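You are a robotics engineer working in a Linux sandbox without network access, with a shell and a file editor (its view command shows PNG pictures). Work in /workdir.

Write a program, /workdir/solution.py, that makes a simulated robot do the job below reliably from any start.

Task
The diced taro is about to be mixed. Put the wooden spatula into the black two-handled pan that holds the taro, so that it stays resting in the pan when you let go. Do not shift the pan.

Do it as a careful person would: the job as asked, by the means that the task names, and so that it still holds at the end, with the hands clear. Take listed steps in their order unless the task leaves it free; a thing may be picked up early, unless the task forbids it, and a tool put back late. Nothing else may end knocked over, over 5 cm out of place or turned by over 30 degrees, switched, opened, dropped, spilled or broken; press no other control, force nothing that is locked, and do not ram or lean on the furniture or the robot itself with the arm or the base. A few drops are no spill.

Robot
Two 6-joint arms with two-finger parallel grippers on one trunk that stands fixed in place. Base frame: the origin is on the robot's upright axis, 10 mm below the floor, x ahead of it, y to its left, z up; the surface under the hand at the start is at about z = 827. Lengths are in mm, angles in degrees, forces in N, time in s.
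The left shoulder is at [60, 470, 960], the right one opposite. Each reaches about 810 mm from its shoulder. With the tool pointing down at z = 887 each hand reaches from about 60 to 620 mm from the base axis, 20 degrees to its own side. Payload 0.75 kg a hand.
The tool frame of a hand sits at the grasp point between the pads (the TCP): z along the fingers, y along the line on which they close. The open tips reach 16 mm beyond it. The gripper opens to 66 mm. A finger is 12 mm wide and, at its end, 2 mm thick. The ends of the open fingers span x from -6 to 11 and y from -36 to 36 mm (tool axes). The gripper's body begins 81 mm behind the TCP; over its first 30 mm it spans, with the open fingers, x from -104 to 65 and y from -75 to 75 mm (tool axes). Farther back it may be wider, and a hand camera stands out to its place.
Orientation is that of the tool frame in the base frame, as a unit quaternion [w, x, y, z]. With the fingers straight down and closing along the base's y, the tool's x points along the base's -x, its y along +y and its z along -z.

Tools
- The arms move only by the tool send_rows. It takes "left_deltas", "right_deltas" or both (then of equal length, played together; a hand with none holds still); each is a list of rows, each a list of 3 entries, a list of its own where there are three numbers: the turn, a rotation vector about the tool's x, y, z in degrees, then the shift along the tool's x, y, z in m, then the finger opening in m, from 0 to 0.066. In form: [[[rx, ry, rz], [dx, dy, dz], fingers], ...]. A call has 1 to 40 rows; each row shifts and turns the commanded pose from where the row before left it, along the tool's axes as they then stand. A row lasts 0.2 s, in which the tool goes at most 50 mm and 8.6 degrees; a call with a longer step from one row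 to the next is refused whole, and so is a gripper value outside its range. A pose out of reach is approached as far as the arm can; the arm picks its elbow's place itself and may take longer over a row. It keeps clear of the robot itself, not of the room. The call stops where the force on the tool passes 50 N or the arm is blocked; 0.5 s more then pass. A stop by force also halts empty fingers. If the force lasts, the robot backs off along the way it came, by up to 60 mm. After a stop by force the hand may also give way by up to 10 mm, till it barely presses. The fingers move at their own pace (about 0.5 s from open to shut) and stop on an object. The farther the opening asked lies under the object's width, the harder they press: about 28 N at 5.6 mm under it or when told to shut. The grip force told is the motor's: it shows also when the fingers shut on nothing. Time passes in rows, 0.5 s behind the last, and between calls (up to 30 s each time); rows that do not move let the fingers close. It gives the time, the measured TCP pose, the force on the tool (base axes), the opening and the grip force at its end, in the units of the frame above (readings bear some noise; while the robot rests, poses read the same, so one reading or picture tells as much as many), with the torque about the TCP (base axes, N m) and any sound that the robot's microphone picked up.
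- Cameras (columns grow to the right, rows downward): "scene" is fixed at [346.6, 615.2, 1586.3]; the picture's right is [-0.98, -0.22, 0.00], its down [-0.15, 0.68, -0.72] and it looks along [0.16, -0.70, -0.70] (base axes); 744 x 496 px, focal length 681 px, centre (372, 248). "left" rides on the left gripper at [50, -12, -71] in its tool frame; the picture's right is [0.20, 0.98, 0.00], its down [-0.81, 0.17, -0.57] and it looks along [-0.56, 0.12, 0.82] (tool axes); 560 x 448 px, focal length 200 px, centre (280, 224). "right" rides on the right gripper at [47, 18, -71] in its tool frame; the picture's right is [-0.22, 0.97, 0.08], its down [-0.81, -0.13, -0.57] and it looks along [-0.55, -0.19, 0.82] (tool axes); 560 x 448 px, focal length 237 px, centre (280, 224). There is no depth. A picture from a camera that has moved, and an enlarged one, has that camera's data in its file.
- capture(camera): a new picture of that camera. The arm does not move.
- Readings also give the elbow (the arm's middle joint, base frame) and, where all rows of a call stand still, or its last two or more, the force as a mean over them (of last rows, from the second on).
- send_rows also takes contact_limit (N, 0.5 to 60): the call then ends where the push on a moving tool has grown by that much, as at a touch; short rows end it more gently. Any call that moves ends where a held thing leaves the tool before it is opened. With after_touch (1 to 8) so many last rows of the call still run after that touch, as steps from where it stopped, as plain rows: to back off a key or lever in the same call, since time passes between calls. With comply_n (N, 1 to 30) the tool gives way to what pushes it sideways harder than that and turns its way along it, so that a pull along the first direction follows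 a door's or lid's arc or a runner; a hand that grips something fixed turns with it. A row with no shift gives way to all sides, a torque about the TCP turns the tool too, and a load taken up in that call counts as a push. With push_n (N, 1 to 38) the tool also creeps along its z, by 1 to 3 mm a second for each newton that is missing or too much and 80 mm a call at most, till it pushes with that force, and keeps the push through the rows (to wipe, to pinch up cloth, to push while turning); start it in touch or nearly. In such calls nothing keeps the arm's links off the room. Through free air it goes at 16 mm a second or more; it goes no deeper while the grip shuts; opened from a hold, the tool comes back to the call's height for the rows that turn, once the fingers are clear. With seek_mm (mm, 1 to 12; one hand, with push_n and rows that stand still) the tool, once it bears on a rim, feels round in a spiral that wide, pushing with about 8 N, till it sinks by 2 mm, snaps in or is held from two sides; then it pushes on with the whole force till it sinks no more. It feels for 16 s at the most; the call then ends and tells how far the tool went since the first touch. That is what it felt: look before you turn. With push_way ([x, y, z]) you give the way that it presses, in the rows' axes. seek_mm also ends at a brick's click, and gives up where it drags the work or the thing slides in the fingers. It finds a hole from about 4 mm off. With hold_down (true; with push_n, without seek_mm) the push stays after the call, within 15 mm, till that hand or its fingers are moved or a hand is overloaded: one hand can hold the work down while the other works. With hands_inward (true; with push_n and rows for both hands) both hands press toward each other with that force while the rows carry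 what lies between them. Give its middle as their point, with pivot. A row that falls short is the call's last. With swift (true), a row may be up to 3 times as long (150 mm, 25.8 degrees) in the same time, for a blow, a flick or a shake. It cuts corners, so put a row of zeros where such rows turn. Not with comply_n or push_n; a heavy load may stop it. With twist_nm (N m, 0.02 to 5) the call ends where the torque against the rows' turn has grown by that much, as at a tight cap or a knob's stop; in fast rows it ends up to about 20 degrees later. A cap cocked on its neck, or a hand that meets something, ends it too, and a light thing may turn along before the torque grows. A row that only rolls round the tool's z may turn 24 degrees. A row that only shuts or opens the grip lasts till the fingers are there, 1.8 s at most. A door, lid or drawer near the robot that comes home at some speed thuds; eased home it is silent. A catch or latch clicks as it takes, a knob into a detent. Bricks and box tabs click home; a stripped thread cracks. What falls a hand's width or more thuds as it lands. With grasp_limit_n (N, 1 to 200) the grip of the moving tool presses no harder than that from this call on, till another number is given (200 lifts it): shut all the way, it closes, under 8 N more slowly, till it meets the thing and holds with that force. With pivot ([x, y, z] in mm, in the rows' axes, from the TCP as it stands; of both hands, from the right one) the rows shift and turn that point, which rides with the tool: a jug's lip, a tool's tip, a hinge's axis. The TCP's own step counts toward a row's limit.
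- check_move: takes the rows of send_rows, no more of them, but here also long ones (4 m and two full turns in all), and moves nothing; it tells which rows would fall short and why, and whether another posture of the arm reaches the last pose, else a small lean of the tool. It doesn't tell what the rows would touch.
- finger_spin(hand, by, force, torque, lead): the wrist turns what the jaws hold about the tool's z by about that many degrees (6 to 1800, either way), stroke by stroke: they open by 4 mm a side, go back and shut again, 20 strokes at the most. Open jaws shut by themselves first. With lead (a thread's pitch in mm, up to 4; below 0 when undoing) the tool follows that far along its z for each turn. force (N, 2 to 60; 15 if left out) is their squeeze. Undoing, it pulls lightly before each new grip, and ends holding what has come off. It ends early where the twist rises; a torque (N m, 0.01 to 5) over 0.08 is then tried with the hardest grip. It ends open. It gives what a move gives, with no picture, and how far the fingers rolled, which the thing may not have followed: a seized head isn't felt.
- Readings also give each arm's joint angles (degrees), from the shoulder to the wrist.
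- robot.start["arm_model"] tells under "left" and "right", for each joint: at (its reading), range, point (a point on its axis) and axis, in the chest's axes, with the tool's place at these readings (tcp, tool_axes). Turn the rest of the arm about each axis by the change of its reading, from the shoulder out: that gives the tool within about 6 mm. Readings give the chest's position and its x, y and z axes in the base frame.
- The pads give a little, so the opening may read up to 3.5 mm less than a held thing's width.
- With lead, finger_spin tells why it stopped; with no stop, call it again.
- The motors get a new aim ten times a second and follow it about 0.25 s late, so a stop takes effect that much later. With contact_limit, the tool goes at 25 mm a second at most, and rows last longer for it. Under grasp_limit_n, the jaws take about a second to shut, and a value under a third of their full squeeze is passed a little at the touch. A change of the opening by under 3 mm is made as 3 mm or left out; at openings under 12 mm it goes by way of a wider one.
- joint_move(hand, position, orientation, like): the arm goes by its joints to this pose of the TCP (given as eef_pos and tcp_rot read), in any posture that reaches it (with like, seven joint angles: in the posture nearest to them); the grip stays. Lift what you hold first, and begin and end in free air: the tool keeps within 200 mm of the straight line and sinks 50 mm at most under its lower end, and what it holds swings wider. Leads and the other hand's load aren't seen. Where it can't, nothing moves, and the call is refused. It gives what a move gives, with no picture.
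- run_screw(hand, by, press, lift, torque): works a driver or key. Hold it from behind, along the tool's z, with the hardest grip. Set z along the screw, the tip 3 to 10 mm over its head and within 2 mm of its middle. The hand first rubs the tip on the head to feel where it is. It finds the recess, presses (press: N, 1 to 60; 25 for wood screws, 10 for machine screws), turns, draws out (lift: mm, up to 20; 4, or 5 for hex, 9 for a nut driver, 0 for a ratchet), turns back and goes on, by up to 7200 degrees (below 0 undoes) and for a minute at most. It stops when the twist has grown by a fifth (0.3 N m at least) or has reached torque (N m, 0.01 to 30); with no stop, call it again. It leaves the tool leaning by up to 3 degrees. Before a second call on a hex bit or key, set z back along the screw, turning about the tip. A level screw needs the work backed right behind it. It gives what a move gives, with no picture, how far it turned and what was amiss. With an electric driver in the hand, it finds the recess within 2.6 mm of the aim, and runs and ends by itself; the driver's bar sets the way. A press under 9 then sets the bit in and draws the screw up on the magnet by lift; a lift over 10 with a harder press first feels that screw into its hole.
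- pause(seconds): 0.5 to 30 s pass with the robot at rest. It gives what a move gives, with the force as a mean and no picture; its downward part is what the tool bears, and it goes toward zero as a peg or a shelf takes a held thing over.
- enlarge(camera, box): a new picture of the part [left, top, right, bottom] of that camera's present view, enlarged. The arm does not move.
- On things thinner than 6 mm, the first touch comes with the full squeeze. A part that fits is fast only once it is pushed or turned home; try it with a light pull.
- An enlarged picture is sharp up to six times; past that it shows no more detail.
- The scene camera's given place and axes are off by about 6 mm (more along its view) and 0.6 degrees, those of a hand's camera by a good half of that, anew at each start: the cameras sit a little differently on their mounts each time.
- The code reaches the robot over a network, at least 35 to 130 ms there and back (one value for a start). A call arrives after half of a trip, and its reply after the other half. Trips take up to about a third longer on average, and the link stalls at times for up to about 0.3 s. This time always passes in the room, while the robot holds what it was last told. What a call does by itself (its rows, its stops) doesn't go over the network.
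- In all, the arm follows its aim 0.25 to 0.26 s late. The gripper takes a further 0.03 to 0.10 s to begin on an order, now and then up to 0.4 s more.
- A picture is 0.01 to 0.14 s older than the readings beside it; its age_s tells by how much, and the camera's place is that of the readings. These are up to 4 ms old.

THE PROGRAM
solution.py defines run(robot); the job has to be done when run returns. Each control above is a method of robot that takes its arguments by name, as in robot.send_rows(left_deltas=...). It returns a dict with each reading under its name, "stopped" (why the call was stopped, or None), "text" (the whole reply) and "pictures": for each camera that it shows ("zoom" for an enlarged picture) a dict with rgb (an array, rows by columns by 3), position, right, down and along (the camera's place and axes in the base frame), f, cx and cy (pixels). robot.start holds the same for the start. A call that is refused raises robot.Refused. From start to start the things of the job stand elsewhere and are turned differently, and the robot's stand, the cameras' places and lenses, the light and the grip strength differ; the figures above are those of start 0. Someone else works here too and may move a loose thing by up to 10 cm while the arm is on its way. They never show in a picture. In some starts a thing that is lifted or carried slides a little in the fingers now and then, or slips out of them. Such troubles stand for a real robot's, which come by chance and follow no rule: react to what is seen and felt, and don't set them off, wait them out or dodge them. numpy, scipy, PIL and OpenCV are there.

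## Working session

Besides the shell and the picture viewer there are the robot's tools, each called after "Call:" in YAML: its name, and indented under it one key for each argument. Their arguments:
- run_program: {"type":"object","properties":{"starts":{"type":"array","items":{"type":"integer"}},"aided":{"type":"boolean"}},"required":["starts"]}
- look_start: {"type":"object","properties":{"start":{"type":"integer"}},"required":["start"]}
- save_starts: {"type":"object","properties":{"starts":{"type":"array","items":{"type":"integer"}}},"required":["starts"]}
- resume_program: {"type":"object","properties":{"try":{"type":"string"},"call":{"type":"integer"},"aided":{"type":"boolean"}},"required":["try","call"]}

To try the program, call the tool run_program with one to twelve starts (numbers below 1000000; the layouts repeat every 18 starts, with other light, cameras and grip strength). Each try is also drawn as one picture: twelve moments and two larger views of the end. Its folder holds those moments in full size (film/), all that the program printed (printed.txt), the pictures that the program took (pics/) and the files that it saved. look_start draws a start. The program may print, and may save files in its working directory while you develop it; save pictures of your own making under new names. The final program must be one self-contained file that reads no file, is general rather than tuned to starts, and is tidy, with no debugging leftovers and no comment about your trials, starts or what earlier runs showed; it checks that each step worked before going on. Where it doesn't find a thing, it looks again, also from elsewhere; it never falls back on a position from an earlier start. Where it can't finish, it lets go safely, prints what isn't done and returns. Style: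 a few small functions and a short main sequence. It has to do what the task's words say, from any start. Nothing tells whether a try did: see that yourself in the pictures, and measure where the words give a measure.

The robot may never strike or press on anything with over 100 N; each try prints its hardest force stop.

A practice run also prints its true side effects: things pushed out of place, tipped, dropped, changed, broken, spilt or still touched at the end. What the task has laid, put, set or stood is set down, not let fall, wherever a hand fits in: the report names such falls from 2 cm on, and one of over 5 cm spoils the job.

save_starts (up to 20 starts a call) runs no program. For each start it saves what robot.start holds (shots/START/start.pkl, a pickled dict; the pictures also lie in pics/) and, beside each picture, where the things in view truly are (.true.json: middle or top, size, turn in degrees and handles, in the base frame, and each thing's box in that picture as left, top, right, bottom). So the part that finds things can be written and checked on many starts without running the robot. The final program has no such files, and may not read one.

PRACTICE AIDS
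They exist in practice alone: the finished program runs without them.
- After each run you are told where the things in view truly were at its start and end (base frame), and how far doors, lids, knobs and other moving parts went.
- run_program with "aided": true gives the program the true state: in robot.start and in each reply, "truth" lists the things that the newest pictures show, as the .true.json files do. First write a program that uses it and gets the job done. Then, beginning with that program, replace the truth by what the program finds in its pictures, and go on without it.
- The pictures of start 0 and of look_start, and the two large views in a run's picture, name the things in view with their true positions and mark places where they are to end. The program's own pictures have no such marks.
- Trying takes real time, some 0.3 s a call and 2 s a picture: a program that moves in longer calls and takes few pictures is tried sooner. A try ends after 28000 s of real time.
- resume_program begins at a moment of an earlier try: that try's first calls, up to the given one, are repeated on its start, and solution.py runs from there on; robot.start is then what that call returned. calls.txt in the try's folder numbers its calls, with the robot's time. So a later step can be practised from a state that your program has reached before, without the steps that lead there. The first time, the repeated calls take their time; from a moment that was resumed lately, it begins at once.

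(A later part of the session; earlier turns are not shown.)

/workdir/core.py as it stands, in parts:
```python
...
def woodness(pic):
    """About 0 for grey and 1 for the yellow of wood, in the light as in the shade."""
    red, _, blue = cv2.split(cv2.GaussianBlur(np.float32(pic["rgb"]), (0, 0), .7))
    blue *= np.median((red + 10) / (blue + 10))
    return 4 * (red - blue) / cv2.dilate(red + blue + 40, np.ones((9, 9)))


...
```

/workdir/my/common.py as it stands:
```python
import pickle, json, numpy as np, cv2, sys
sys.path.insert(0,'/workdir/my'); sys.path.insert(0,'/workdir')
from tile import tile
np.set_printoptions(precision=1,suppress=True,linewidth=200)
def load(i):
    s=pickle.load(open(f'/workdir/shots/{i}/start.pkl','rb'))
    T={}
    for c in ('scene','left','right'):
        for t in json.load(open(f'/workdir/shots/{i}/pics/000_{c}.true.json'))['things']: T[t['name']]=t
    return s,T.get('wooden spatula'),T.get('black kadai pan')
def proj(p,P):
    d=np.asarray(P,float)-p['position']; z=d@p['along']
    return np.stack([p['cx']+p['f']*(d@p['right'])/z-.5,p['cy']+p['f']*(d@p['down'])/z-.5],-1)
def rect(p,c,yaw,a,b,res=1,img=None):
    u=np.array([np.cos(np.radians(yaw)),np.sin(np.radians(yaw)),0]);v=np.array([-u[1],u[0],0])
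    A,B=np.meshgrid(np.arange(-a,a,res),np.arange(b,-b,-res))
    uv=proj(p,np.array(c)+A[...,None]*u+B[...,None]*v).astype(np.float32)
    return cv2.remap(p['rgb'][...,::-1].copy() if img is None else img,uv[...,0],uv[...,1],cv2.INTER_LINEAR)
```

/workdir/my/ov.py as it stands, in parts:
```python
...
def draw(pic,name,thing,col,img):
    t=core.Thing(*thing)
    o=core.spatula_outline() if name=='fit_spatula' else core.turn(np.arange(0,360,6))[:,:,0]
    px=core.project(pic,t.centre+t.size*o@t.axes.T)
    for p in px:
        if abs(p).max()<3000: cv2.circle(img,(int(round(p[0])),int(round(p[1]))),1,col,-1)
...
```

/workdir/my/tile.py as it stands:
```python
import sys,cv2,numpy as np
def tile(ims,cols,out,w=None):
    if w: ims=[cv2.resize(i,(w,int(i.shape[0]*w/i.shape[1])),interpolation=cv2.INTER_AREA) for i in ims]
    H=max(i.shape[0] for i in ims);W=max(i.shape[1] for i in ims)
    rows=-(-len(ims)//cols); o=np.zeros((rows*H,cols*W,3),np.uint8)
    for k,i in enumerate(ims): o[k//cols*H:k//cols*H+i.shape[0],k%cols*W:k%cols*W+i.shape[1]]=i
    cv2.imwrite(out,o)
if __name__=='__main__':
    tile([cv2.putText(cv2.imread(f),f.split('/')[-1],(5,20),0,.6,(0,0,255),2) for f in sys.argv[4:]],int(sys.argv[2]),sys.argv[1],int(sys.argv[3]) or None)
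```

```bash
cd /workdir && grep -v '   \. ' runs/012_start33/log.txt | cut -c1-230 | head -70; cat my/ov.py; ls runs/012_start33 runs/012_start33/pics | head -40
```

```text
   4.3    fit_rim <[699.  179.6 922.1] ypr[ 0.  -0.1 -0. ] L122 s0.64>
   4.3    fit_rim <[668.6 166.5 822.1] ypr[ 0.  -0.1 -0.6] L122 s0.13>
   4.3    fit_rim <[672.1 221.3 763.4] ypr[0.  0.1 0.3] L122 s0.07>
   8.6    fit_rim <[714.  187.3 914.7] ypr[8.3 0.9 0.2] L122 s0.54>
  10.2    fit_rim <[711.5 189.1 915.8] ypr[2.9 1.4 0.1] L120 s0.59>
  10.2 measure_pan -> (<[714.8 188.6 918. ] ypr[175.   0.   0.] L121 s0.00>, left, -45.00, rv[0.  1.4 0. ], pic) | S[374  -3 822] y-102.0 t0 f814.0 P[705 184 890] y-88.0 t0 cpu2.2
  14.6    fit_spatula <[428.2   7.3 901.9] ypr[-108.1    9.4    1.5] L287 s0.76>
  14.6    fit_spatula <[467.9 146.5 907.9] ypr[68.4 -5.8 -2. ] L287 s0.25>
  14.6 lies_in_pan -> False | S[374  -3 822] y-102.0 t0 f814.0 P[705 184 890] y-88.0 t0 cpu0.3
  14.6 lies_in_pan -> False | S[374  -3 822] y-102.0 t0 f814.0 P[705 184 890] y-88.0 t0 cpu0.0
  14.6 lies_in_pan -> False | S[374  -3 822] y-102.0 t0 f814.0 P[705 184 890] y-88.0 t0 cpu0.0
  14.6    fit_spatula <[378.3  -6.1 838.8] ypr[-102.     0.8   -0.8] L284 s0.75>
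  14.6    fit_spatula <[363.1  33.7 801.2] ypr[67.9  2.   0.7] L284 s0.24>
  14.6 find_spatula -> <[359.5 -12.9 819.6] ypr[-101.    0.    0.] L284 s0.75> | S[374  -3 822] y-102.0 t0 f814.0 P[705 184 890] y-88.0 t0 cpu0.3
  14.6 choose_plan -> ((left, 0.19, 31, 0), None, None) | S[374  -3 822] y-102.0 t0 f814.0 P[705 184 890] y-88.0 t0 cpu0.0
  19.0    fit_spatula <[382.4  -5.  804.9] ypr[-100.     7.2    0.4] L284 s0.34>
  19.0    fit_spatula <[383.1  -0.4 807.5] ypr[-99.4   9.5  -1.4] L284 s0.35>
  19.0    fit_spatula <[405.9 130.3 817.1] ypr[80.5 -6.3  0.3] L284 s0.20>
  20.4    fit_spatula <[388.5   7.6 773.9] ypr[-98.6  23.4  -3.2] L284 s0.31>
  20.4    fit_spatula <[389.   11.1 774.8] ypr[-98.5  24.8  -2. ] L284 s0.32>
  20.4    fit_spatula <[386.  -22.3 756.2] ypr[ 74.  -17.   -2.8] L284 s0.21>
  21.6    fit_spatula <[411.7  -3.1 794.1] ypr[-97.9  18.6  -1.9] L284 s0.18>
  21.6    fit_spatula <[386.6 -86.7 818.9] ypr[-101.5    0.5   -0.3] L284 s0.16>
  21.6    fit_spatula <[412.   12.4 802.2] ypr[ 92.  -20.1  -0.2] L284 s0.20>
  21.6 approach RAISED the hand does not see the spatula
  26.7    fit_rim <[699.1 179.6 922.2] ypr[-0. -0.  0.] L122 s0.64>
  26.7    fit_rim <[668.2 166.5 821.1] ypr[ 0.   0.1 -0.6] L122 s0.13>
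  26.7    fit_rim <[672.9 219.7 764.6] ypr[ 0.  -0.1  0.4] L122 s0.07>
  31.0    fit_rim <[713.8 187.  914.8] ypr[2.9 1.1 0.2] L122 s0.57>
  32.7    fit_rim <[711.  188.7 916.4] ypr[3.2 1.4 0.2] L120 s0.58>
  32.7 measure_pan -> (<[714.2 187.7 918.7] ypr[175.   0.   0.] L121 s0.00>, left, -45.00, rv[0.2 1.4 0. ], pic) | S[381 -90 822] y-102.0 t0 f814.0 P[705 184 890] y-88.0 t0 cpu2.3
  37.1    fit_spatula <[436.7 -70.7 904.3] ypr[-107.2    8.5    2.3] L287 s0.76>
  37.1    fit_spatula <[452.5 -31.3 920.7] ypr[95.9 11.   1.1] L287 s0.26>
  37.1 lies_in_pan -> False | S[381 -90 822] y-102.0 t0 f814.0 P[705 184 890] y-88.0 t0 cpu0.3
  37.1 lies_in_pan -> False | S[381 -90 822] y-102.0 t0 f814.0 P[705 184 890] y-88.0 t0 cpu0.0
  37.1 lies_in_pan -> False | S[381 -90 822] y-102.0 t0 f814.0 P[705 184 890] y-88.0 t0 cpu0.0
  37.1    fit_spatula <[387.4 -91.1 841.5] ypr[-102.1    1.2   -0.8] L284 s0.75>
  37.1    fit_spatula <[384.3  22.1 795. ] ypr[68.8 -4.8  1.2] L284 s0.27>
  37.1 find_spatula -> <[ 367.2 -101.1  820.4] ypr[-101.    0.    0.] L284 s0.75> | S[381 -90 822] y-102.0 t0 f814.0 P[705 184 890] y-88.0 t0 cpu0.3
  37.1 choose_plan -> ((left, 0.19, 31, 0), None, None) | S[381 -90 822] y-102.0 t0 f814.0 P[705 184 890] y-88.0 t0 cpu0.0
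  41.6    fit_spatula <[389.6 -91.9 804.7] ypr[-100.2    7.4   -0.2] L284 s0.35>
  41.6    fit_spatula <[390.5 -88.7 805.5] ypr[-99.7   9.5  -1.7] L284 s0.36>
  41.6    fit_spatula <[ 394.  -119.7  753.5] ypr[73.7 -9.5  0.2] L284 s0.22>
  43.0    fit_spatula <[390.9 -90.5 806.3] ypr[-100.     7.6   -2. ] L284 s0.28>
  43.0    fit_spatula <[391.2 -90.7 806.2] ypr[-99.8   7.3   0.2] L284 s0.28>
  43.0    fit_spatula <[ 392.9 -108.3  748.8] ypr[ 73.8 -19.1  -2.7] L284 s0.21>
  43.0 approach RAISED the hand does not see the spatula
  47.9    fit_rim <[699.1 179.6 922.1] ypr[-0. -0.  0.] L122 s0.64>
  47.9    fit_rim <[668.1 166.4 820.3] ypr[-0.  -0.2 -0.5] L122 s0.13>
  47.9    fit_rim <[671.7 221.2 762.5] ypr[0.  0.2 0.2] L122 s0.07>
  52.1    fit_rim <[713.6 187.1 914.1] ypr[-3.6  1.3 -0. ] L122 s0.56>
  53.7    fit_rim <[711.1 188.4 915.7] ypr[-2.7  1.4  0. ] L120 s0.58>
  53.7 measure_pan -> (<[714.5 187.4 917.7] ypr[175.   0.   0.] L121 s0.00>, left, -45.00, rv[0.1 1.4 0. ], pic) | S[381 -90 822] y-102.0 t0 f814.0 P[705 184 890] y-88.0 t0 cpu2.1
  58.1    fit_spatula <[436.6 -70.5 904.4] ypr[-107.2    8.3    2.3] L287 s0.76>
  58.1    fit_spatula <[462.9 -26.6 934.6] ypr[93.6  7.7  1.5] L287 s0.26>
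  58.1 lies_in_pan -> False | S[381 -90 822] y-102.0 t0 f814.0 P[705 184 890] y-88.0 t0 cpu0.3
  58.1 lies_in_pan -> False | S[381 -90 822] y-102.0 t0 f814.0 P[705 184 890] y-88.0 t0 cpu0.0
  58.1 lies_in_pan -> False | S[381 -90 822] y-102.0 t0 f814.0 P[705 184 890] y-88.0 t0 cpu0.0
  58.1    fit_spatula <[384.2 -92.4 837.5] ypr[-101.8    0.7   -0.7] L284 s0.75>
  58.1    fit_spatula <[373.6 -94.3 821. ] ypr[92.   5.2  1.8] L284 s0.23>
  58.1 find_spatula -> <[ 366.4 -101.2  819.4] ypr[-101.    0.    0.] L284 s0.75> | S[381 -90 822] y-102.0 t0 f814.0 P[705 184 890] y-88.0 t0 cpu0.4
  58.1 choose_plan -> ((left, 0.19, 31, 0), None, None) | S[381 -90 822] y-102.0 t0 f814.0 P[705 184 890] y-88.0 t0 cpu0.0
  62.7    fit_spatula <[390.6 -90.7 803.7] ypr[-99.8   8.3   0.6] L284 s0.32>
  62.7    fit_spatula <[390.9 -88.4 805.5] ypr[-99.5   9.6  -1.8] L284 s0.33>
  62.7    fit_spatula <[415.2  65.1 830. ] ypr[ 81.8 -11.6  -0. ] L284 s0.19>
  64.1    fit_spatula <[395.3 -79.7 775.5] ypr[-98.9  22.6  -3.1] L284 s0.28>
  64.1    fit_spatula <[391.  -90.7 807.4] ypr[-99.9   7.1  -0.1] L284 s0.28>
  64.1    fit_spatula <[ 389.8 -124.4  741.8] ypr[ 73.7 -13.5  -1.4] L284 s0.21>
  64.1 approach RAISED the hand does not see the spatula
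  69.0    fit_rim <[698.8 179.6 921.6] ypr[-0.  0.  0.] L122 s0.64>
import sys,pickle
from common import *
import core
def draw(pic,name,thing,col,img):
    t=core.Thing(*thing)
    o=core.spatula_outline() if name=='fit_spatula' else core.turn(np.arange(0,360,6))[:,:,0]
    px=core.project(pic,t.centre+t.size*o@t.axes.T)
    for p in px:
        if abs(p).max()<3000: cv2.circle(img,(int(round(p[0])),int(round(p[1]))),1,col,-1)
if __name__=='__main__':
    ims=[]
    fn=sys.argv[2].split(',')
    for d in sys.argv[3:]:
        for name,caller,pic,guess,args,res,truth,clock in pickle.load(open(f'/workdir/runs/{d}/fits.pkl','rb')):
            if caller in fn:
                img=pic['rgb'][...,::-1].copy()
                draw(pic,name,guess,(255,0,0),img); draw(pic,name,res,(0,255,0),img)
                cv2.putText(img,f'{d} {caller} {clock:.0f} s{res[3]:.2f}',(5,20),0,.6,(0,0,255),2); ims.append(img)
    tile(ims,3,sys.argv[1],560)
runs/012_start33:
calls.txt
film
film.png
fits.pkl
log.txt
pics
printed.txt
solution.py

runs/012_start33/pics:
000_left.json
000_left.png
000_right.json
000_right.png
000_scene.json
000_scene.png
003_scene.json
003_scene.png
005_left.json
005_left.png
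008_left.json
008_left.png
011_scene.json
011_scene.png
014_left.json
014_left.png
017_left.json
017_left.png
019_left.json
019_left.png
023_scene.json
023_scene.png
025_left.json
025_left.png
028_left.json
028_left.png
031_scene.json
031_scene.png
034_left.json
```

View /workdir/runs/012_start33/film.png

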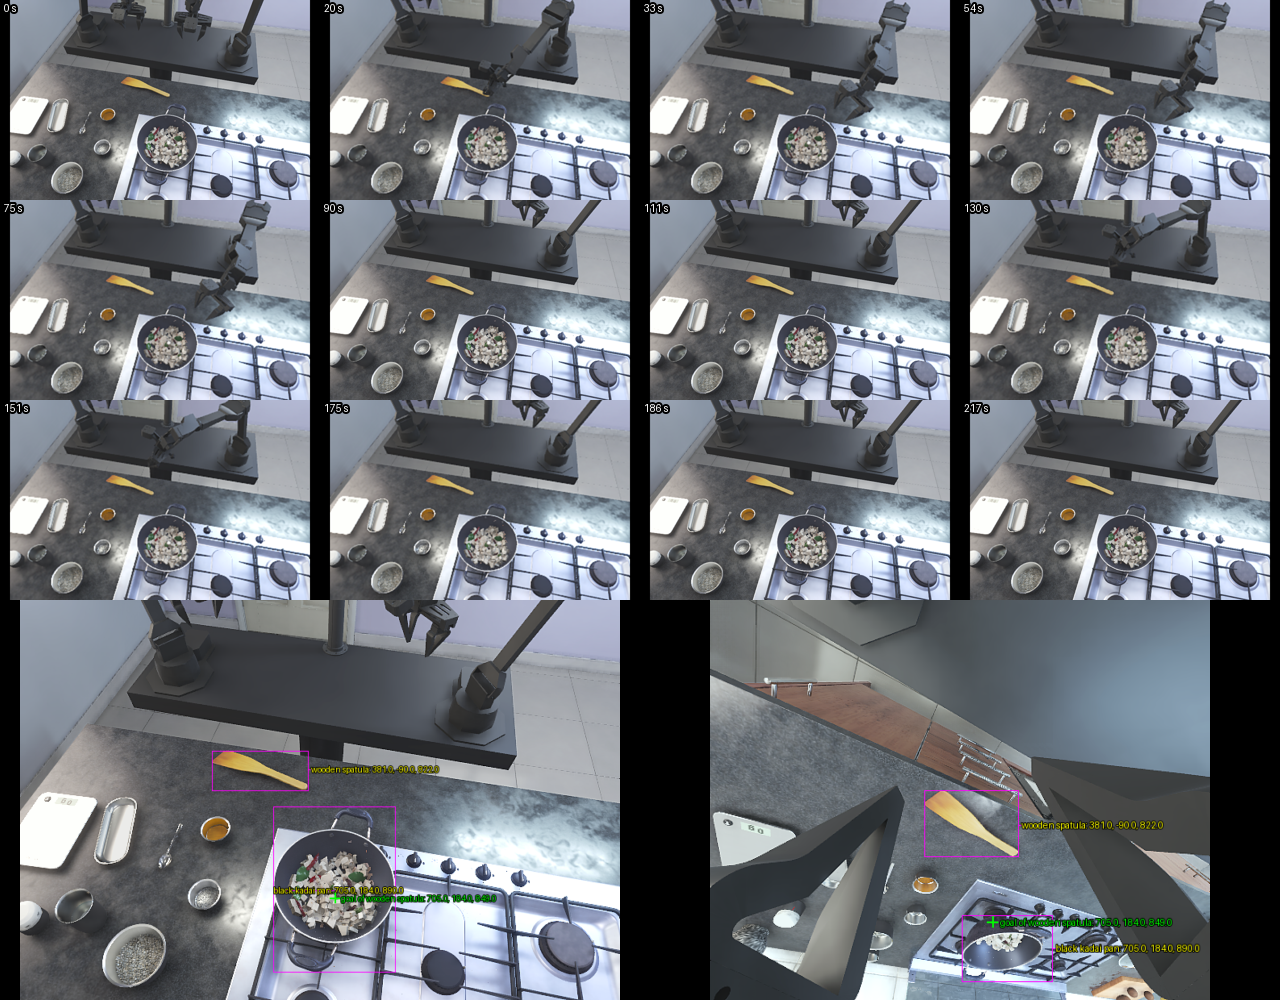

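```bash
cd /workdir/my && cat common.py && cat > t12.py <<'E'
import sys,pickle
from common import *
import core
from ov import draw
ims=[]
for d,idx in (('012_start33',[0,1,4]),('012_start31',[3,4,6,7,8])):
    seen=[]
    for name,caller,pic,guess,args,res,truth,clock in pickle.load(open(f'/workdir/runs/{d}/fits.pkl','rb')):
        if caller=='approach' and clock not in [s[0] for s in seen]: seen.append((clock,pic,res))
    for i in idx:
        clock,pic,res=seen[i]
        img=pic['rgb'][...,::-1].copy(); draw(pic,'fit_spatula',res,(0,255,0),img)
        cv2.putText(img,f'{d} {clock:.0f} s{res[3]:.2f}',(5,20),0,.6,(0,0,255),2)
        w=core.woodness(pic)
        ims+= [img, cv2.applyColorMap(np.uint8(np.clip(w*128+64,0,255)),cv2.COLORMAP_JET)]
tile(ims,4,'a.png',450)
E
python3 t12.py
```

```text
import pickle, json, numpy as np, cv2, sys
sys.path.insert(0,'/workdir/my'); sys.path.insert(0,'/workdir')
from tile import tile
np.set_printoptions(precision=1,suppress=True,linewidth=200)
def load(i):
    s=pickle.load(open(f'/workdir/shots/{i}/start.pkl','rb'))
    T={}
    for c in ('scene','left','right'):
        for t in json.load(open(f'/workdir/shots/{i}/pics/000_{c}.true.json'))['things']: T[t['name']]=t
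    return s,T.get('wooden spatula'),T.get('black kadai pan')
def proj(p,P):
    d=np.asarray(P,float)-p['position']; z=d@p['along']
    return np.stack([p['cx']+p['f']*(d@p['right'])/z-.5,p['cy']+p['f']*(d@p['down'])/z-.5],-1)
def rect(p,c,yaw,a,b,res=1,img=None):
    u=np.array([np.cos(np.radians(yaw)),np.sin(np.radians(yaw)),0]);v=np.array([-u[1],u[0],0])
    A,B=np.meshgrid(np.arange(-a,a,res),np.arange(b,-b,-res))
    uv=proj(p,np.array(c)+A[...,None]*u+B[...,None]*v).astype(np.float32)
    return cv2.remap(p['rgb'][...,::-1].copy() if img is None else img,uv[...,0],uv[...,1],cv2.INTER_LINEAR)
```

View /workdir/my/a.png

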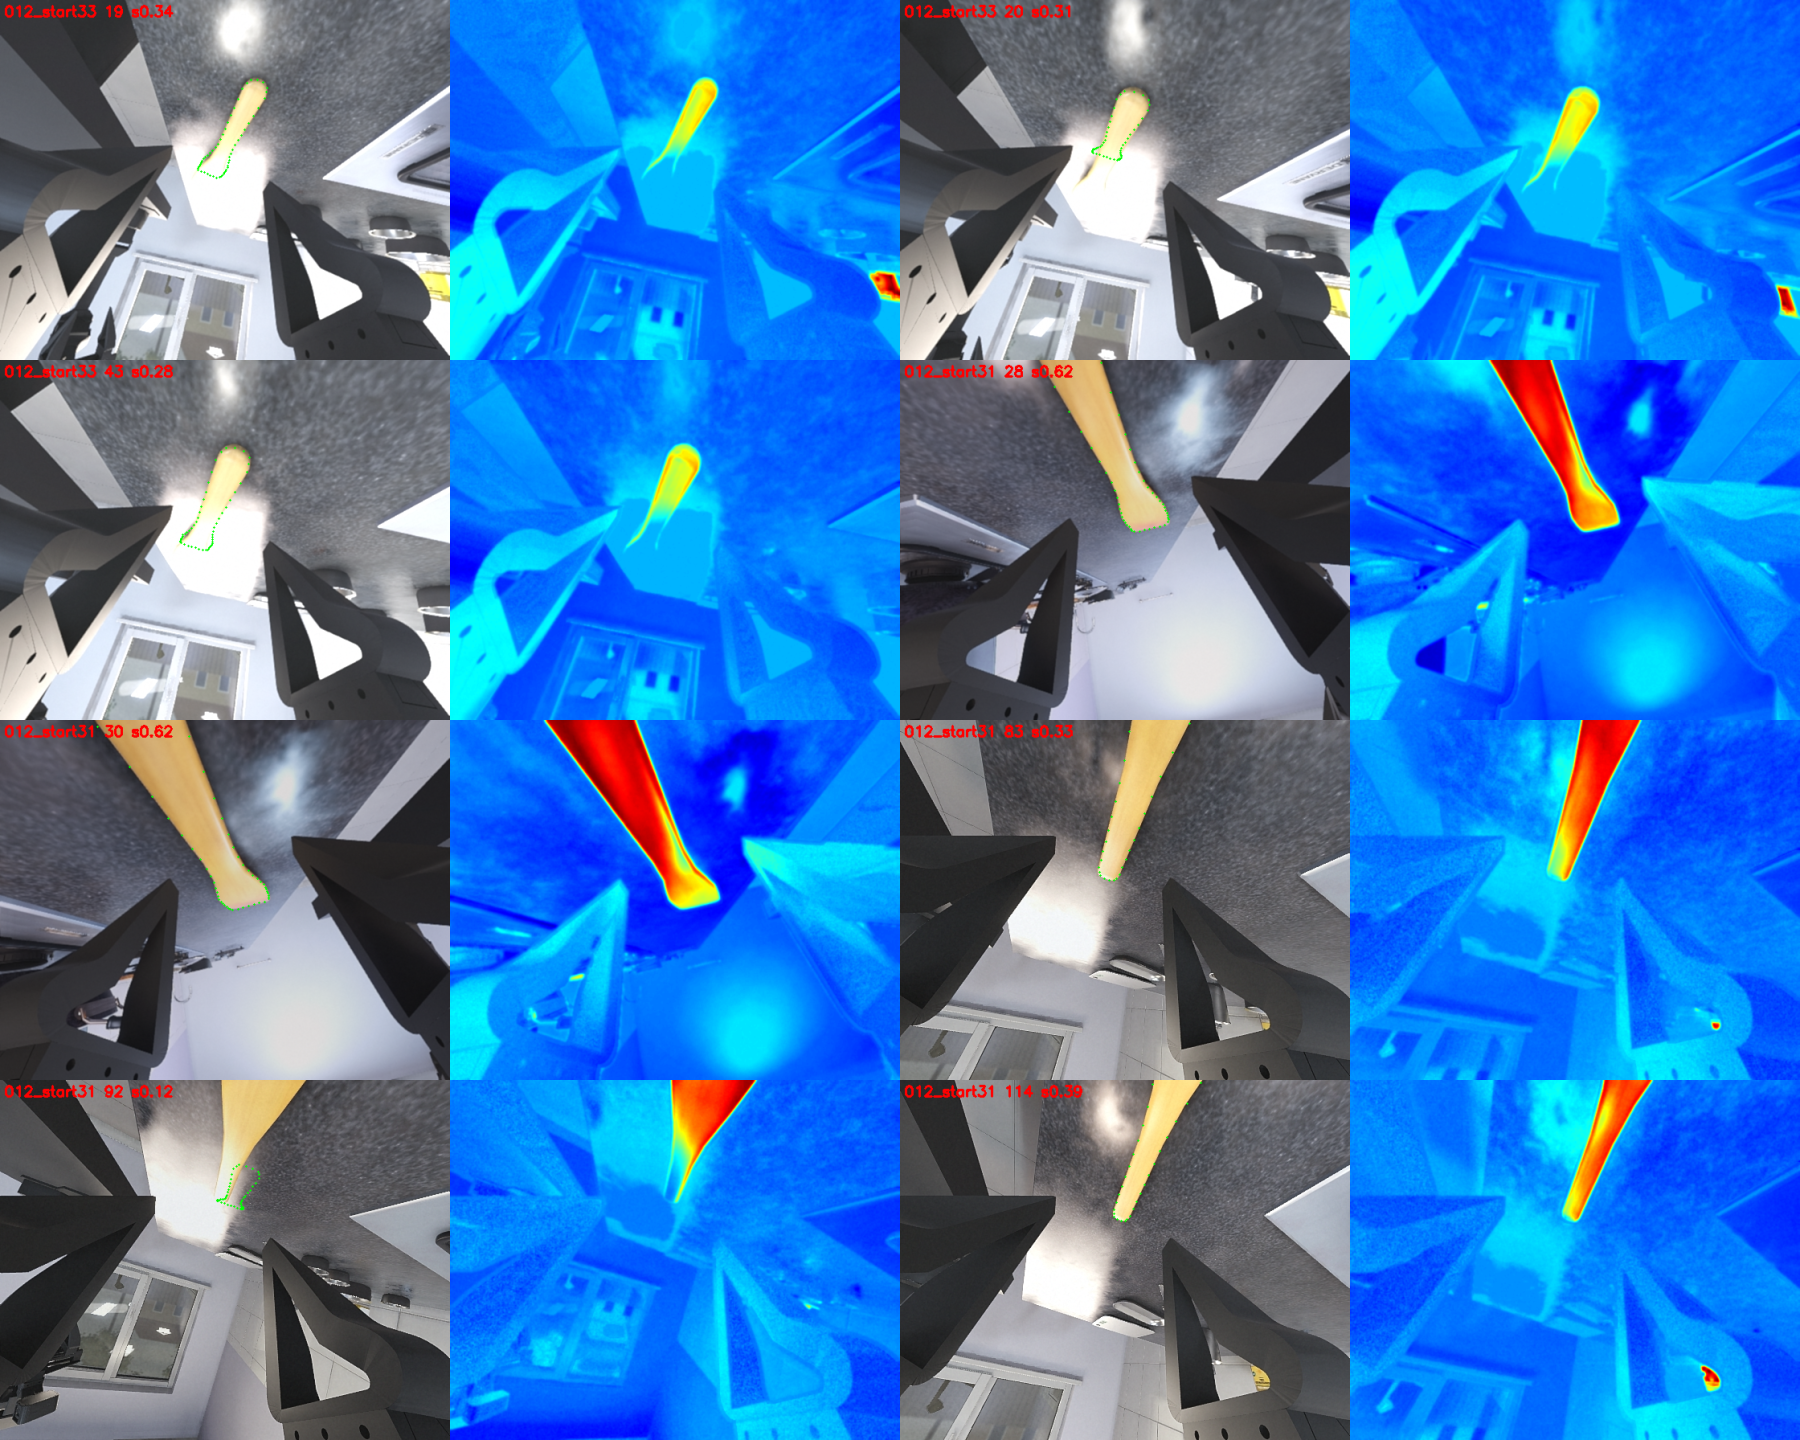

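```bash
cd /workdir && grep -v '   \. \|fit_rim\|lies_in_pan' runs/012_start31/log.txt | cut -c1-200 | sed -n '1,95p'
```

```text
  12.1 measure_pan -> (<[729.  163.2 934.3] ypr[167.   0.   0.] L123 s0.00>, left, -53.00, rv[ 0.2 -1.6  0. ], pic) | S[481  30 836] y94.0 t0 f828.0 P[735 161 903] y-96.0 t0 cpu2.2
  16.1    fit_spatula <[477.4   0.1 856.7] ypr[94.4  2.3 -3.1] L287 s0.64>
  16.1    fit_spatula <[484.4 -90.8 909.6] ypr[-88.1 -28.2  -0.2] L287 s0.29>
  16.1    fit_spatula <[470.9  28.6 823.4] ypr[94.1 -0.5 -0.1] L289 s0.68>
  16.1    fit_spatula <[ 480.3 -109.   812.9] ypr[-85.1  -1.7   0.3] L289 s0.26>
  16.1 find_spatula -> <[472.1  22.6 834.3] ypr[94.1  0.   0. ] L289 s0.68> | S[481  30 836] y94.0 t0 f828.0 P[735 161 903] y-96.0 t0 cpu0.2
  16.1 choose_plan -> ((right, 0.38, 30, 0), <[409.8 -94.6 834.3] ypr[70.  0.  0.] L289 s0.00>, 85) | S[481  30 836] y94.0 t0 f828.0 P[735 161 903] y-96.0 t0 cpu0.7
  21.3    fit_spatula <[472.8  26.7 824.3] ypr[95.9  3.3  0.2] L289 s0.60>
  21.3    fit_spatula <[472.8  27.3 823.4] ypr[96.   3.1  0. ] L289 s0.60>
  21.3    fit_spatula <[462.  123.2 824.9] ypr[-88.5 -24.3  -3.4] L289 s0.44>
  23.1    fit_spatula <[425.7  66.8 830.8] ypr[99.5  6.5  6.4] L289 s0.53>
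  23.1    fit_spatula <[424.8  69.2 829.3] ypr[99.2  6.1  6.2] L289 s0.55>
  23.1    fit_spatula <[410.9 120.4 831.6] ypr[-75.  -14.9  -1. ] L289 s0.38>
  25.7    fit_spatula <[395.4  75.7 823.9] ypr[97.5  4.3  5.7] L289 s0.53>
  25.7    fit_spatula <[395.9  70.2 824. ] ypr[97.4  3.2  1.3] L289 s0.54>
  25.7    fit_spatula <[383.9 174.2 820.3] ypr[-79.1 -23.6  -3.9] L289 s0.39>
  28.3    fit_spatula <[396.7  75.1 825.7] ypr[97.9  2.9  0.7] L289 s0.62>
  28.3    fit_spatula <[396.7  75.2 825.7] ypr[97.9  2.9  0.2] L289 s0.62>
  28.3    fit_spatula <[383.1 194.4 812.8] ypr[-87.3 -17.7  -2.6] L289 s0.44>
  29.8    fit_spatula <[397.4  76.8 826. ] ypr[98.   2.6 -0.7] L289 s0.62>
  29.8    fit_spatula <[397.4  76.6 826.3] ypr[98.   2.8 -0.5] L289 s0.62>
  29.8    fit_spatula <[384.7 181.5 817.3] ypr[-88.1 -13.7  -1.2] L289 s0.41>
  29.8 approach -> <[397.4  76.8 826. ] ypr[98.   2.6 -0.7] L289 s0.62> | S[403  75 836] y95.0 t0 f828.0 P[735 161 903] y-96.0 t0 cpu2.0
  57.3 pick_up -> None | S[398  72 856] y95.0 t2 f846.0 P[735 161 903] y-96.0 t0 cpu0.1
  59.3 set_down RAISED the spatula slipped out of the fingers
  71.3 measure_pan -> (<[728.8 162.9 934.1] ypr[167.   0.   0.] L123 s0.00>, left, -53.00, rv[ 0.2 -1.7  0. ], pic) | S[397  60 836] y95.0 t0 f828.0 P[735 161 903] y-96.0 t0 cpu2.3
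  75.4    fit_spatula <[398.4  23.9 862.7] ypr[96.   3.1 -0.9] L287 s0.62>
  75.4    fit_spatula <[406.8 -55.4 893.9] ypr[-85.3 -27.   -0.8] L287 s0.28>
  75.4    fit_spatula <[387.5  54.3 827.5] ypr[95.3  0.  -0.1] L288 s0.66>
  75.4    fit_spatula <[396.1 -71.1 810.1] ypr[-82.5  -5.3   1.1] L288 s0.27>
  75.4 find_spatula -> <[388.2  52.2 834.1] ypr[95.2  0.   0. ] L288 s0.66> | S[397  60 836] y95.0 t0 f828.0 P[735 161 903] y-96.0 t0 cpu0.3
  75.4 choose_plan -> ((left, 0.20, 15, 180), <[397.4  89.2 834.1] ypr[-77.   0.   0.] L288 s0.00>, 85) | S[397  60 836] y95.0 t0 f828.0 P[735 161 903] y-96.0 t0 cpu1.0
  81.2    fit_spatula <[395.9  54.8 829.6] ypr[94.5  2.6 -1.8] L288 s0.40>
  81.2    fit_spatula <[395.9  54.5 828.6] ypr[94.6  2.9 -1. ] L288 s0.40>
  81.2    fit_spatula <[405.4 -63.9 797.5] ypr[-85.1  28.8  -3.8] L288 s0.39>
  82.8    fit_spatula <[393.9  51.1 828.1] ypr[95.   1.9 -1.8] L288 s0.33>
  82.8    fit_spatula <[393.9  51.  827.9] ypr[95.   2.  -0.3] L288 s0.33>
  82.8    fit_spatula <[403.3 -83.3 798.8] ypr[-86.8  27.5  -1.7] L288 s0.40>
  82.8 approach -> <[403.3 -83.3 798.8] ypr[-86.8  27.5  -1.7] L288 s0.40> | S[397  60 836] y95.0 t0 f828.0 P[735 161 903] y-96.0 t0 cpu1.0
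  87.7 choose_plan -> ((left, 0.19, 43, 0), None, None) | S[397  60 836] y95.0 t0 f828.0 P[735 161 903] y-96.0 t0 cpu0.0
  91.8    fit_spatula <[429.6 -81.1 820.1] ypr[-82.   18.2   0.3] L288 s0.12>
  91.8    fit_spatula <[396.7   4.5 823.7] ypr[-87.8  27.5  -1.1] L288 s0.24>
  91.8    fit_spatula <[411.1 -32.3 764.6] ypr[ 99.2 -22.8  -1.7] L288 s0.27>
  91.8 approach RAISED the hand does not see the spatula
 104.0 measure_pan -> (<[728.5 162.7 935.4] ypr[167.   0.   0.] L123 s0.00>, left, -53.00, rv[ 0.4 -1.8  0. ], pic) | S[397  60 836] y95.0 t0 f828.0 P[735 161 903] y-96.0 t0 cpu2.5
 108.1    fit_spatula <[399.6  19.4 866.7] ypr[96.3  3.8 -2. ] L287 s0.62>
 108.1    fit_spatula <[ 419.6 -126.7  879. ] ypr[-78.8 -14.    1.7] L287 s0.27>
 108.1    fit_spatula <[387.9  53.1 828.7] ypr[95.3  0.  -0. ] L288 s0.66>
 108.1    fit_spatula <[398.8 -80.7 809.9] ypr[-80.8  -7.    0.8] L288 s0.27>
 108.1 find_spatula -> <[388.6  50.9 835.4] ypr[95.1  0.   0. ] L288 s0.66> | S[397  60 836] y95.0 t0 f828.0 P[735 161 903] y-96.0 t0 cpu0.3
 108.1 choose_plan -> ((left, 0.20, 15, 180), <[397.3  52.3 835.4] ypr[-77.   0.   0.] L288 s0.00>, 85) | S[397  60 836] y95.0 t0 f828.0 P[735 161 903] y-96.0 t0 cpu1.0
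 113.7    fit_spatula <[395.8  54.4 830.1] ypr[94.6  2.4 -1.3] L288 s0.39>
 113.7    fit_spatula <[395.8  54.2 828.8] ypr[94.6  2.7 -0.6] L288 s0.39>
 113.7    fit_spatula <[405.4 -64.1 797.9] ypr[-85.   28.8  -3.6] L288 s0.39>
 115.2    fit_spatula <[394.4  48.9 826.9] ypr[94.9  1.7 -1. ] L288 s0.33>
 115.2    fit_spatula <[394.   49.1 829.3] ypr[95.2  0.5 -0.2] L288 s0.33>
 115.2    fit_spatula <[403.5 -84.7 796.5] ypr[-86.8  28.5  -1. ] L288 s0.40>
 115.2 approach -> <[403.5 -84.7 796.5] ypr[-86.8  28.5  -1. ] L288 s0.40> | S[397  60 836] y95.0 t0 f828.0 P[735 161 903] y-96.0 t0 cpu0.8
 120.0 choose_plan -> ((left, 0.19, 43, 0), None, None) | S[397  60 836] y95.0 t0 f828.0 P[735 161 903] y-96.0 t0 cpu0.0
 124.0    fit_spatula <[429.2 -81.5 812.1] ypr[-81.9  24.1   0.5] L288 s0.11>
 124.0    fit_spatula <[395.5  13.7 829.3] ypr[-88.   27.1  -3.1] L288 s0.23>
 124.0    fit_spatula <[410.4 -24.1 768.4] ypr[ 99.3 -23.9  -1.4] L288 s0.27>
 124.0 approach RAISED the hand does not see the spatula
 136.1 measure_pan -> (<[728.6 162.6 935. ] ypr[167.   0.   0.] L123 s0.00>, left, -53.00, rv[ 0.4 -1.7  0. ], pic) | S[397  60 836] y95.0 t0 f828.0 P[735 161 903] y-96.0 t0 cpu2.2
 140.0    fit_spatula <[399.6  20.  866.5] ypr[96.2  3.7 -2.1] L287 s0.62>
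 140.0    fit_spatula <[407.9 -59.2 897.1] ypr[-85.3 -26.8   0.1] L287 s0.28>
 140.0    fit_spatula <[388.   52.8 829.1] ypr[95.4  0.1  0.3] L288 s0.66>
 140.0    fit_spatula <[400.7 -85.4 816.3] ypr[-80.7  -7.7   0.9] L288 s0.27>
 140.0 find_spatula -> <[388.5  51.2 835.2] ypr[95.2  0.   0. ] L288 s0.66> | S[397  60 836] y95.0 t0 f828.0 P[735 161 903] y-96.0 t0 cpu0.2
 140.0 choose_plan -> ((left, 0.20, 15, 180), <[397.6  52.3 835.2] ypr[-77.   0.   0.] L288 s0.00>, 85) | S[397  60 836] y95.0 t0 f828.0 P[735 161 903] y-96.0 t0 cpu0.9
 145.4    fit_spatula <[395.5  46.9 825.5] ypr[95.2  0.7 -0.6] L288 s0.37>
 145.4    fit_spatula <[395.6  46.8 825.1] ypr[95.2  0.8  0.8] L288 s0.37>
 145.4    fit_spatula <[405.3 -69.3 790.3] ypr[-85.3  29.8  -3.8] L288 s0.39>
 145.4 approach -> <[405.3 -69.3 790.3] ypr[-85.3  29.8  -3.8] L288 s0.39> | S[397  60 836] y95.0 t0 f828.0 P[735 161 903] y-96.0 t0 cpu0.4
 150.0 choose_plan -> ((left, 0.19, 43, 0), None, None) | S[397  60 836] y95.0 t0 f828.0 P[735 161 903] y-96.0 t0 cpu0.0
 153.9    fit_spatula <[399.6 -74.  802.4] ypr[-86.1  33.9  -8.9] L288 s0.12>
 153.9    fit_spatula <[395.4  27.8 829.9] ypr[-86.7  28.   -3.2] L288 s0.23>
 153.9    fit_spatula <[411.5  -6.  781.3] ypr[100.2 -23.1  -0.4] L288 s0.33>
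 153.9 approach -> <[411.5  -6.  781.3] ypr[100.2 -23.1  -0.4] L288 s0.33> | S[397  60 836] y95.0 t0 f828.0 P[735 161 903] y-96.0 t0 cpu0.5
 159.1 choose_plan -> ((right, 0.38, 0, 180), <[428.2 -94.8 835.2] ypr[-65.   0.   0.] L288 s0.00>, 85) | S[397  60 836] y95.0 t0 f828.0 P[735 161 903] y-96.0 t0 cpu1.0
 166.2    fit_spatula <[405.1   6.2 833.8] ypr[ 93.6 -18.4   2.7] L288 s0.29>
 166.2    fit_spatula <[400.4  39.7 824.3] ypr[95.7 -0.9  0.9] L288 s0.35>
 166.2    fit_spatula <[410.2 -70.  782.9] ypr[-85.1  30.    3.2] L288 s0.39>
 175.1    fit_spatula <[414.  -70.3 797.2] ypr[-77.1  40.3   7.4] L288 s0.33>
 175.1    fit_spatula <[396.4  54.5 828. ] ypr[96.2  3.   0.6] L288 s0.77>
 175.1    fit_spatula <[404.7  17.3 787.4] ypr[-88.8  19.   -0.1] L288 s0.30>
 175.1 approach -> <[396.4  54.5 828. ] ypr[96.2  3.   0.6] L288 s0.77> | S[397  60 836] y95.0 t0 f828.0 P[735 161 903] y-96.0 t0 cpu0.8
 187.7 measure_pan -> (<[729.1 162.7 933.9] ypr[167.   0.   0.] L123 s0.00>, left, -53.00, rv[ 0.1 -1.7  0. ], pic) | S[397  60 836] y95.0 t0 f828.0 P[735 161 903] y-96.0 t0 cpu2.2
 191.7    fit_spatula <[398.6  22.7 863.4] ypr[96.1  3.4 -1.6] L287 s0.62>
 191.7    fit_spatula <[399.7 -35.1 868.4] ypr[-85.6 -25.6   0.8] L287 s0.28>
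 191.7    fit_spatula <[387.4  54.2 827.9] ypr[95.3 -0.1  0.4] L288 s0.66>
 191.7    fit_spatula <[397.5 -78.7 807. ] ypr[-81.3  -6.2  -0.6] L288 s0.27>
 191.7 find_spatula -> <[388.   52.6 833.9] ypr[95.2  0.   0. ] L288 s0.66> | S[397  60 836] y95.0 t0 f828.0 P[735 161 903] y-96.0 t0 cpu0.3
 191.7 choose_plan -> ((left, 0.20, 15, 180), <[397.8  89.1 833.9] ypr[-77.   0.   0.] L288 s0.00>, 85) | S[397  60 836] y95.0 t0 f828.0 P[735 161 903] y-96.0 t0 cpu1.0
 197.2    fit_spatula <[395.4  54.8 829.7] ypr[94.7  2.4 -1.1] L288 s0.40>
```

```bash
cd /workdir && for s in 24 25 31; do echo == $s; grep -n -B7 -A1 'RAISED the spatula slipped' runs/012_start$s/log.txt | cut -c1-260; done
```

```text
== 24
157- 119.3    . l 1 [376.8  99.2 822.6] F [-3.3  3.1  8.8] w 52.2 j [ 24 111  38  16 -55] S[414  13 813] y-63.0 t0 f805.0 P[711 177 879] y-96.0 t0  
158- 120.0    . l 1 [376.9  99.6 822.3] F [-3.2  3.3  6.6] w 52.2 j [ 24 111  38  16 -54] S[414  13 813] y-63.0 t0 f805.0 P[711 177 879] y-96.0 t0  
159- 120.8    . l 1 [376.8  99.9 822.3] F [-1.6  1.8  2.9] w 52.0 j [ 24 111  37  16 -53] S[414  13 813] y-63.0 t0 f805.0 P[711 177 879] y-96.0 t0  
160- 121.5    . l 1 [376.8 100.1 822.2] F [-1.5 -0.1 -0.3] w 52.0 j [ 24 111  36  16 -52] S[414  13 813] y-63.0 t0 f805.0 P[711 177 879] y-96.0 t0  
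161- 124.7    . l 2 [373.9  99.3 822.2] F [ 1.5 -2.4  2.1] w 21.6 j [ 24 111  36  17 -52] S[414  13 813] y-63.0 t0 f805.0 P[711 177 879] y-96.0 t0  
162- 125.7    . l 2 [375.3 100.6 822.1] F [-1.6  1.1  0.4] w 20.7 j [ 24 111  36  17 -53] S[416  15 813] y-63.0 t0 f805.0 P[711 177 879] y-96.0 t0  
163- 128.0    . l 5 [372.3 105.9 850.8] F [-2.1  3.8 -0.9] w 0.0 j [ 20 110  25  23 -41] S[410  20 813] y-63.0 t0 f805.0 P[711 177 879] y-96.0 t0 stopped in row 5 (left hand): the held thing left the tool; the commanded pose is now the measured one 
164: 128.0 pick_up RAISED the spatula slipped out of the fingers
165- 130.0    . l 7 [ 351.4  127.7 1055.9] F [-1.   0.3 -9.5] w 0.0 j [  0  94  12  58 -24] S[410  20 813] y-63.0 t0 f805.0 P[711 177 879] y-96.0 t0  
--
214- 161.3    . l 1 [371.2 104.1 823.1] F [-3.6  6.3  6.7] w 52.0 j [ 23 114  51  15 -67] S[410  20 813] y-63.0 t0 f805.0 P[711 177 879] y-96.0 t0  
215- 162.1    . l 1 [371.1 104.3 823. ] F [-2.5  2.2  3.5] w 52.0 j [ 23 114  50  15 -66] S[410  20 813] y-63.0 t0 f805.0 P[711 177 879] y-96.0 t0  
216- 162.9    . l 1 [371.2 104.4 822.9] F [-4.3  4.3  1.6] w 52.2 j [ 23 114  49  15 -65] S[410  20 813] y-63.0 t0 f805.0 P[711 177 879] y-96.0 t0  
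217- 163.6    . l 1 [371.1 104.4 822.9] F [-3.7  0.6 -1.5] w 52.0 j [ 23 114  48  15 -65] S[410  20 813] y-63.0 t0 f805.0 P[711 177 879] y-96.0 t0  
218- 166.6    . l 2 [371.2 104.8 823. ] F [-4.2  1.6  0.9] w 21.4 j [ 23 114  49  15 -66] S[411  21 813] y-63.0 t0 f805.0 P[711 177 879] y-96.0 t0  
219- 167.5    . l 2 [371.3 103.4 824.2] F [ 2.6 -3.8  0. ] w 20.7 j [ 23 114  51  15 -68] S[411  19 814] y-64.0 t0 f805.0 P[711 177 879] y-96.0 t0  
220- 169.7    . l 5 [367.8 108.6 855.7] F [-2.7  2.6 -1.2] w 0.0 j [ 18 113  33  21 -49] S[407  26 813] y-63.0 t0 f805.0 P[711 177 879] y-96.0 t0 stopped in row 5 (left hand): the held thing left the tool; the commanded pose is now the measured one 
221: 169.7 pick_up RAISED the spatula slipped out of the fingers
222- 171.7    . l 7 [ 349.4  130.4 1057. ] F [-0.8 -0.4 -9.3] w 0.0 j [ -1  97  14  55 -26] S[407  26 813] y-63.0 t0 f805.0 P[711 177 879] y-96.0 t0  
== 25
71-  57.7    . r 1 [341.  -49.1 846.9] F [-0.3 -1.1  2.5] w 51.6 j [ 37  74   0  68 -35] S[340  -6 838] y92.0 t0 f830.0 P[724 160 907] y-91.0 t0  
72-  58.5    . r 1 [339.5 -51.  847. ] F [-6.  -9.6 -1.3] w 52.0 j [ 37  74   0  68 -35] S[340  -6 838] y92.0 t0 f830.0 P[724 160 907] y-91.0 t0  
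73-  61.4    . r 2 [339.6 -51.1 847. ] F [3.3 5.1 1. ] w 24.0 j [ 37  74   0  68 -35] S[335  -6 838] y91.0 t0 f830.0 P[724 160 907] y-91.0 t0  
74-  62.4    . r 2 [339.6 -51.1 847. ] F [2.9 4.6 1.8] w 23.4 j [ 37  74   0  68 -35] S[335  -6 838] y91.0 t0 f830.0 P[724 160 907] y-91.0 t0  
75-  64.0    . r 5 [337.4 -54.6 874.8] F [-0.6 -2.8 -8.3] w 23.4 j [ 36  72   0  74 -35] S[333  -9 866] y91.0 t1 f855.0 P[724 160 907] y-91.0 t0  
76-  64.0 pick_up -> None | S[333  -9 866] y91.0 t1 f855.0 P[724 160 907] y-91.0 t0 cpu0.1
77-  65.8    . r 2 [337.6 -52.7 945.8] F [2.9 4.5 2.4] w 0.0 j [ 33  63   0  86 -35] S[335 -35 838] y92.0 t0 f830.0 P[724 160 907] y-91.0 t0 stopped in row 2 (right hand): the held thing left the tool; the commanded pose is now the measured one 
78:  65.8 set_down RAISED the spatula slipped out of the fingers
79-  67.1    . r 4 [ 322.3  -77.3 1056.2] F [-0.1 -2.3 -8.9] w 0.0 j [ 27  50   0 105 -35] S[335 -35 838] y92.0 t0 f830.0 P[724 160 907] y-91.0 t0  
== 31
69-  50.6    . r 1 [406.2  40.  840.6] F [1.6 1.6 3.1] w 51.8 j [ 47  62  29  51 -63] S[403  75 836] y95.0 t0 f828.0 P[735 161 903] y-96.0 t0  
70-  51.4    . r 1 [406.1  39.9 840.5] F [-4.4 -5.8 -0.2] w 51.5 j [ 47  62  29  51 -63] S[403  75 836] y95.0 t0 f828.0 P[735 161 903] y-96.0 t0  
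71-  54.6    . r 2 [402.3  39.6 840.6] F [3.9 5.  2.7] w 24.1 j [ 47  62  28  52 -63] S[402  75 836] y95.0 t0 f828.0 P[735 161 903] y-96.0 t0  
72-  55.7    . r 2 [402.3  39.6 840.6] F [5.2 5.2 1.5] w 23.5 j [ 47  62  28  52 -63] S[402  75 836] y95.0 t0 f828.0 P[735 161 903] y-96.0 t0  
73-  57.3    . r 5 [399.9  35.9 861. ] F [-2.9 -3.6 -8.9] w 23.5 j [ 46  60  26  57 -59] S[398  72 856] y95.0 t2 f846.0 P[735 161 903] y-96.0 t0  
74-  57.3 pick_up -> None | S[398  72 856] y95.0 t2 f846.0 P[735 161 903] y-96.0 t0 cpu0.1
75-  59.3    . r 3 [399.6  36.1 934.6] F [6.2 7.5 3.4] w 0.0 j [ 42  53  24  67 -54] S[397  60 836] y95.0 t0 f828.0 P[735 161 903] y-96.0 t0 stopped in row 3 (right hand): the held thing left the tool; the commanded pose is now the measured one 
76:  59.3 set_down RAISED the spatula slipped out of the fingers
77-  61.0    . r 5 [ 377.5    9.  1051.2] F [-2.  -1.8 -9.5] w 0.0 j [ 35  44  22  84 -47] S[397  60 836] y95.0 t0 f828.0 P[735 161 903] y-96.0 t0  
--
370- 306.2    . r 1 [397.7  45.4 841.7] F [-3.2 -3.   0.3] w 51.5 j [ 55  44  11  69 -46] S[397  60 836] y95.0 t0 f828.0 P[735 161 903] y-96.0 t0  
371- 307.0    . r 1 [396.2  43.9 841.8] F [-12.7 -19.2  -3.4] w 51.8 j [ 55  44  11  70 -46] S[397  60 836] y95.0 t0 f828.0 P[735 161 903] y-96.0 t0  
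372- 309.8    . r 2 [397.2  45.1 845.5] F [3.6 5.1 2.8] w 28.0 j [ 55  43  11  70 -46] S[395  60 836] y95.0 t0 f828.0 P[735 161 903] y-96.0 t0  
373- 310.9    . r 2 [397.1  45.1 845.5] F [3.1 3.2 2. ] w 27.4 j [ 55  43  11  70 -46] S[395  60 836] y95.0 t0 f828.0 P[735 161 903] y-96.0 t0  
374- 312.5    . r 5 [394.7  40.9 863.3] F [-2.4 -3.3 -9.7] w 28.0 j [ 55  39  10  76 -45] S[391  56 850] y95.0 t6 f827.0 P[735 161 903] y-96.0 t0  
375- 312.5 pick_up -> None | S[391  56 850] y95.0 t6 f827.0 P[735 161 903] y-96.0 t0 cpu0.1
376- 314.6    . r 3 [394.8  42.4 954.6] F [ 9.3 12.4  5. ] w 0.0 j [ 57  18  10  93 -42] S[448  36 835] y80.0 t177 f820.0 P[735 161 903] y-96.0 t0 stopped in row 3 (right hand): the held thing left the tool; the commanded pose is now the measured one 
377: 314.6 set_down RAISED the spatula slipped out of the fingers
378- 315.8    . r 4 [ 380.8   22.7 1010.1] F [-1.1 -2.6 -5.5] w 0.0 j [ 53  14  10 102 -40] S[448  36 835] y80.0 t177 f820.0 P[735 161 903] y-96.0 t0  
```

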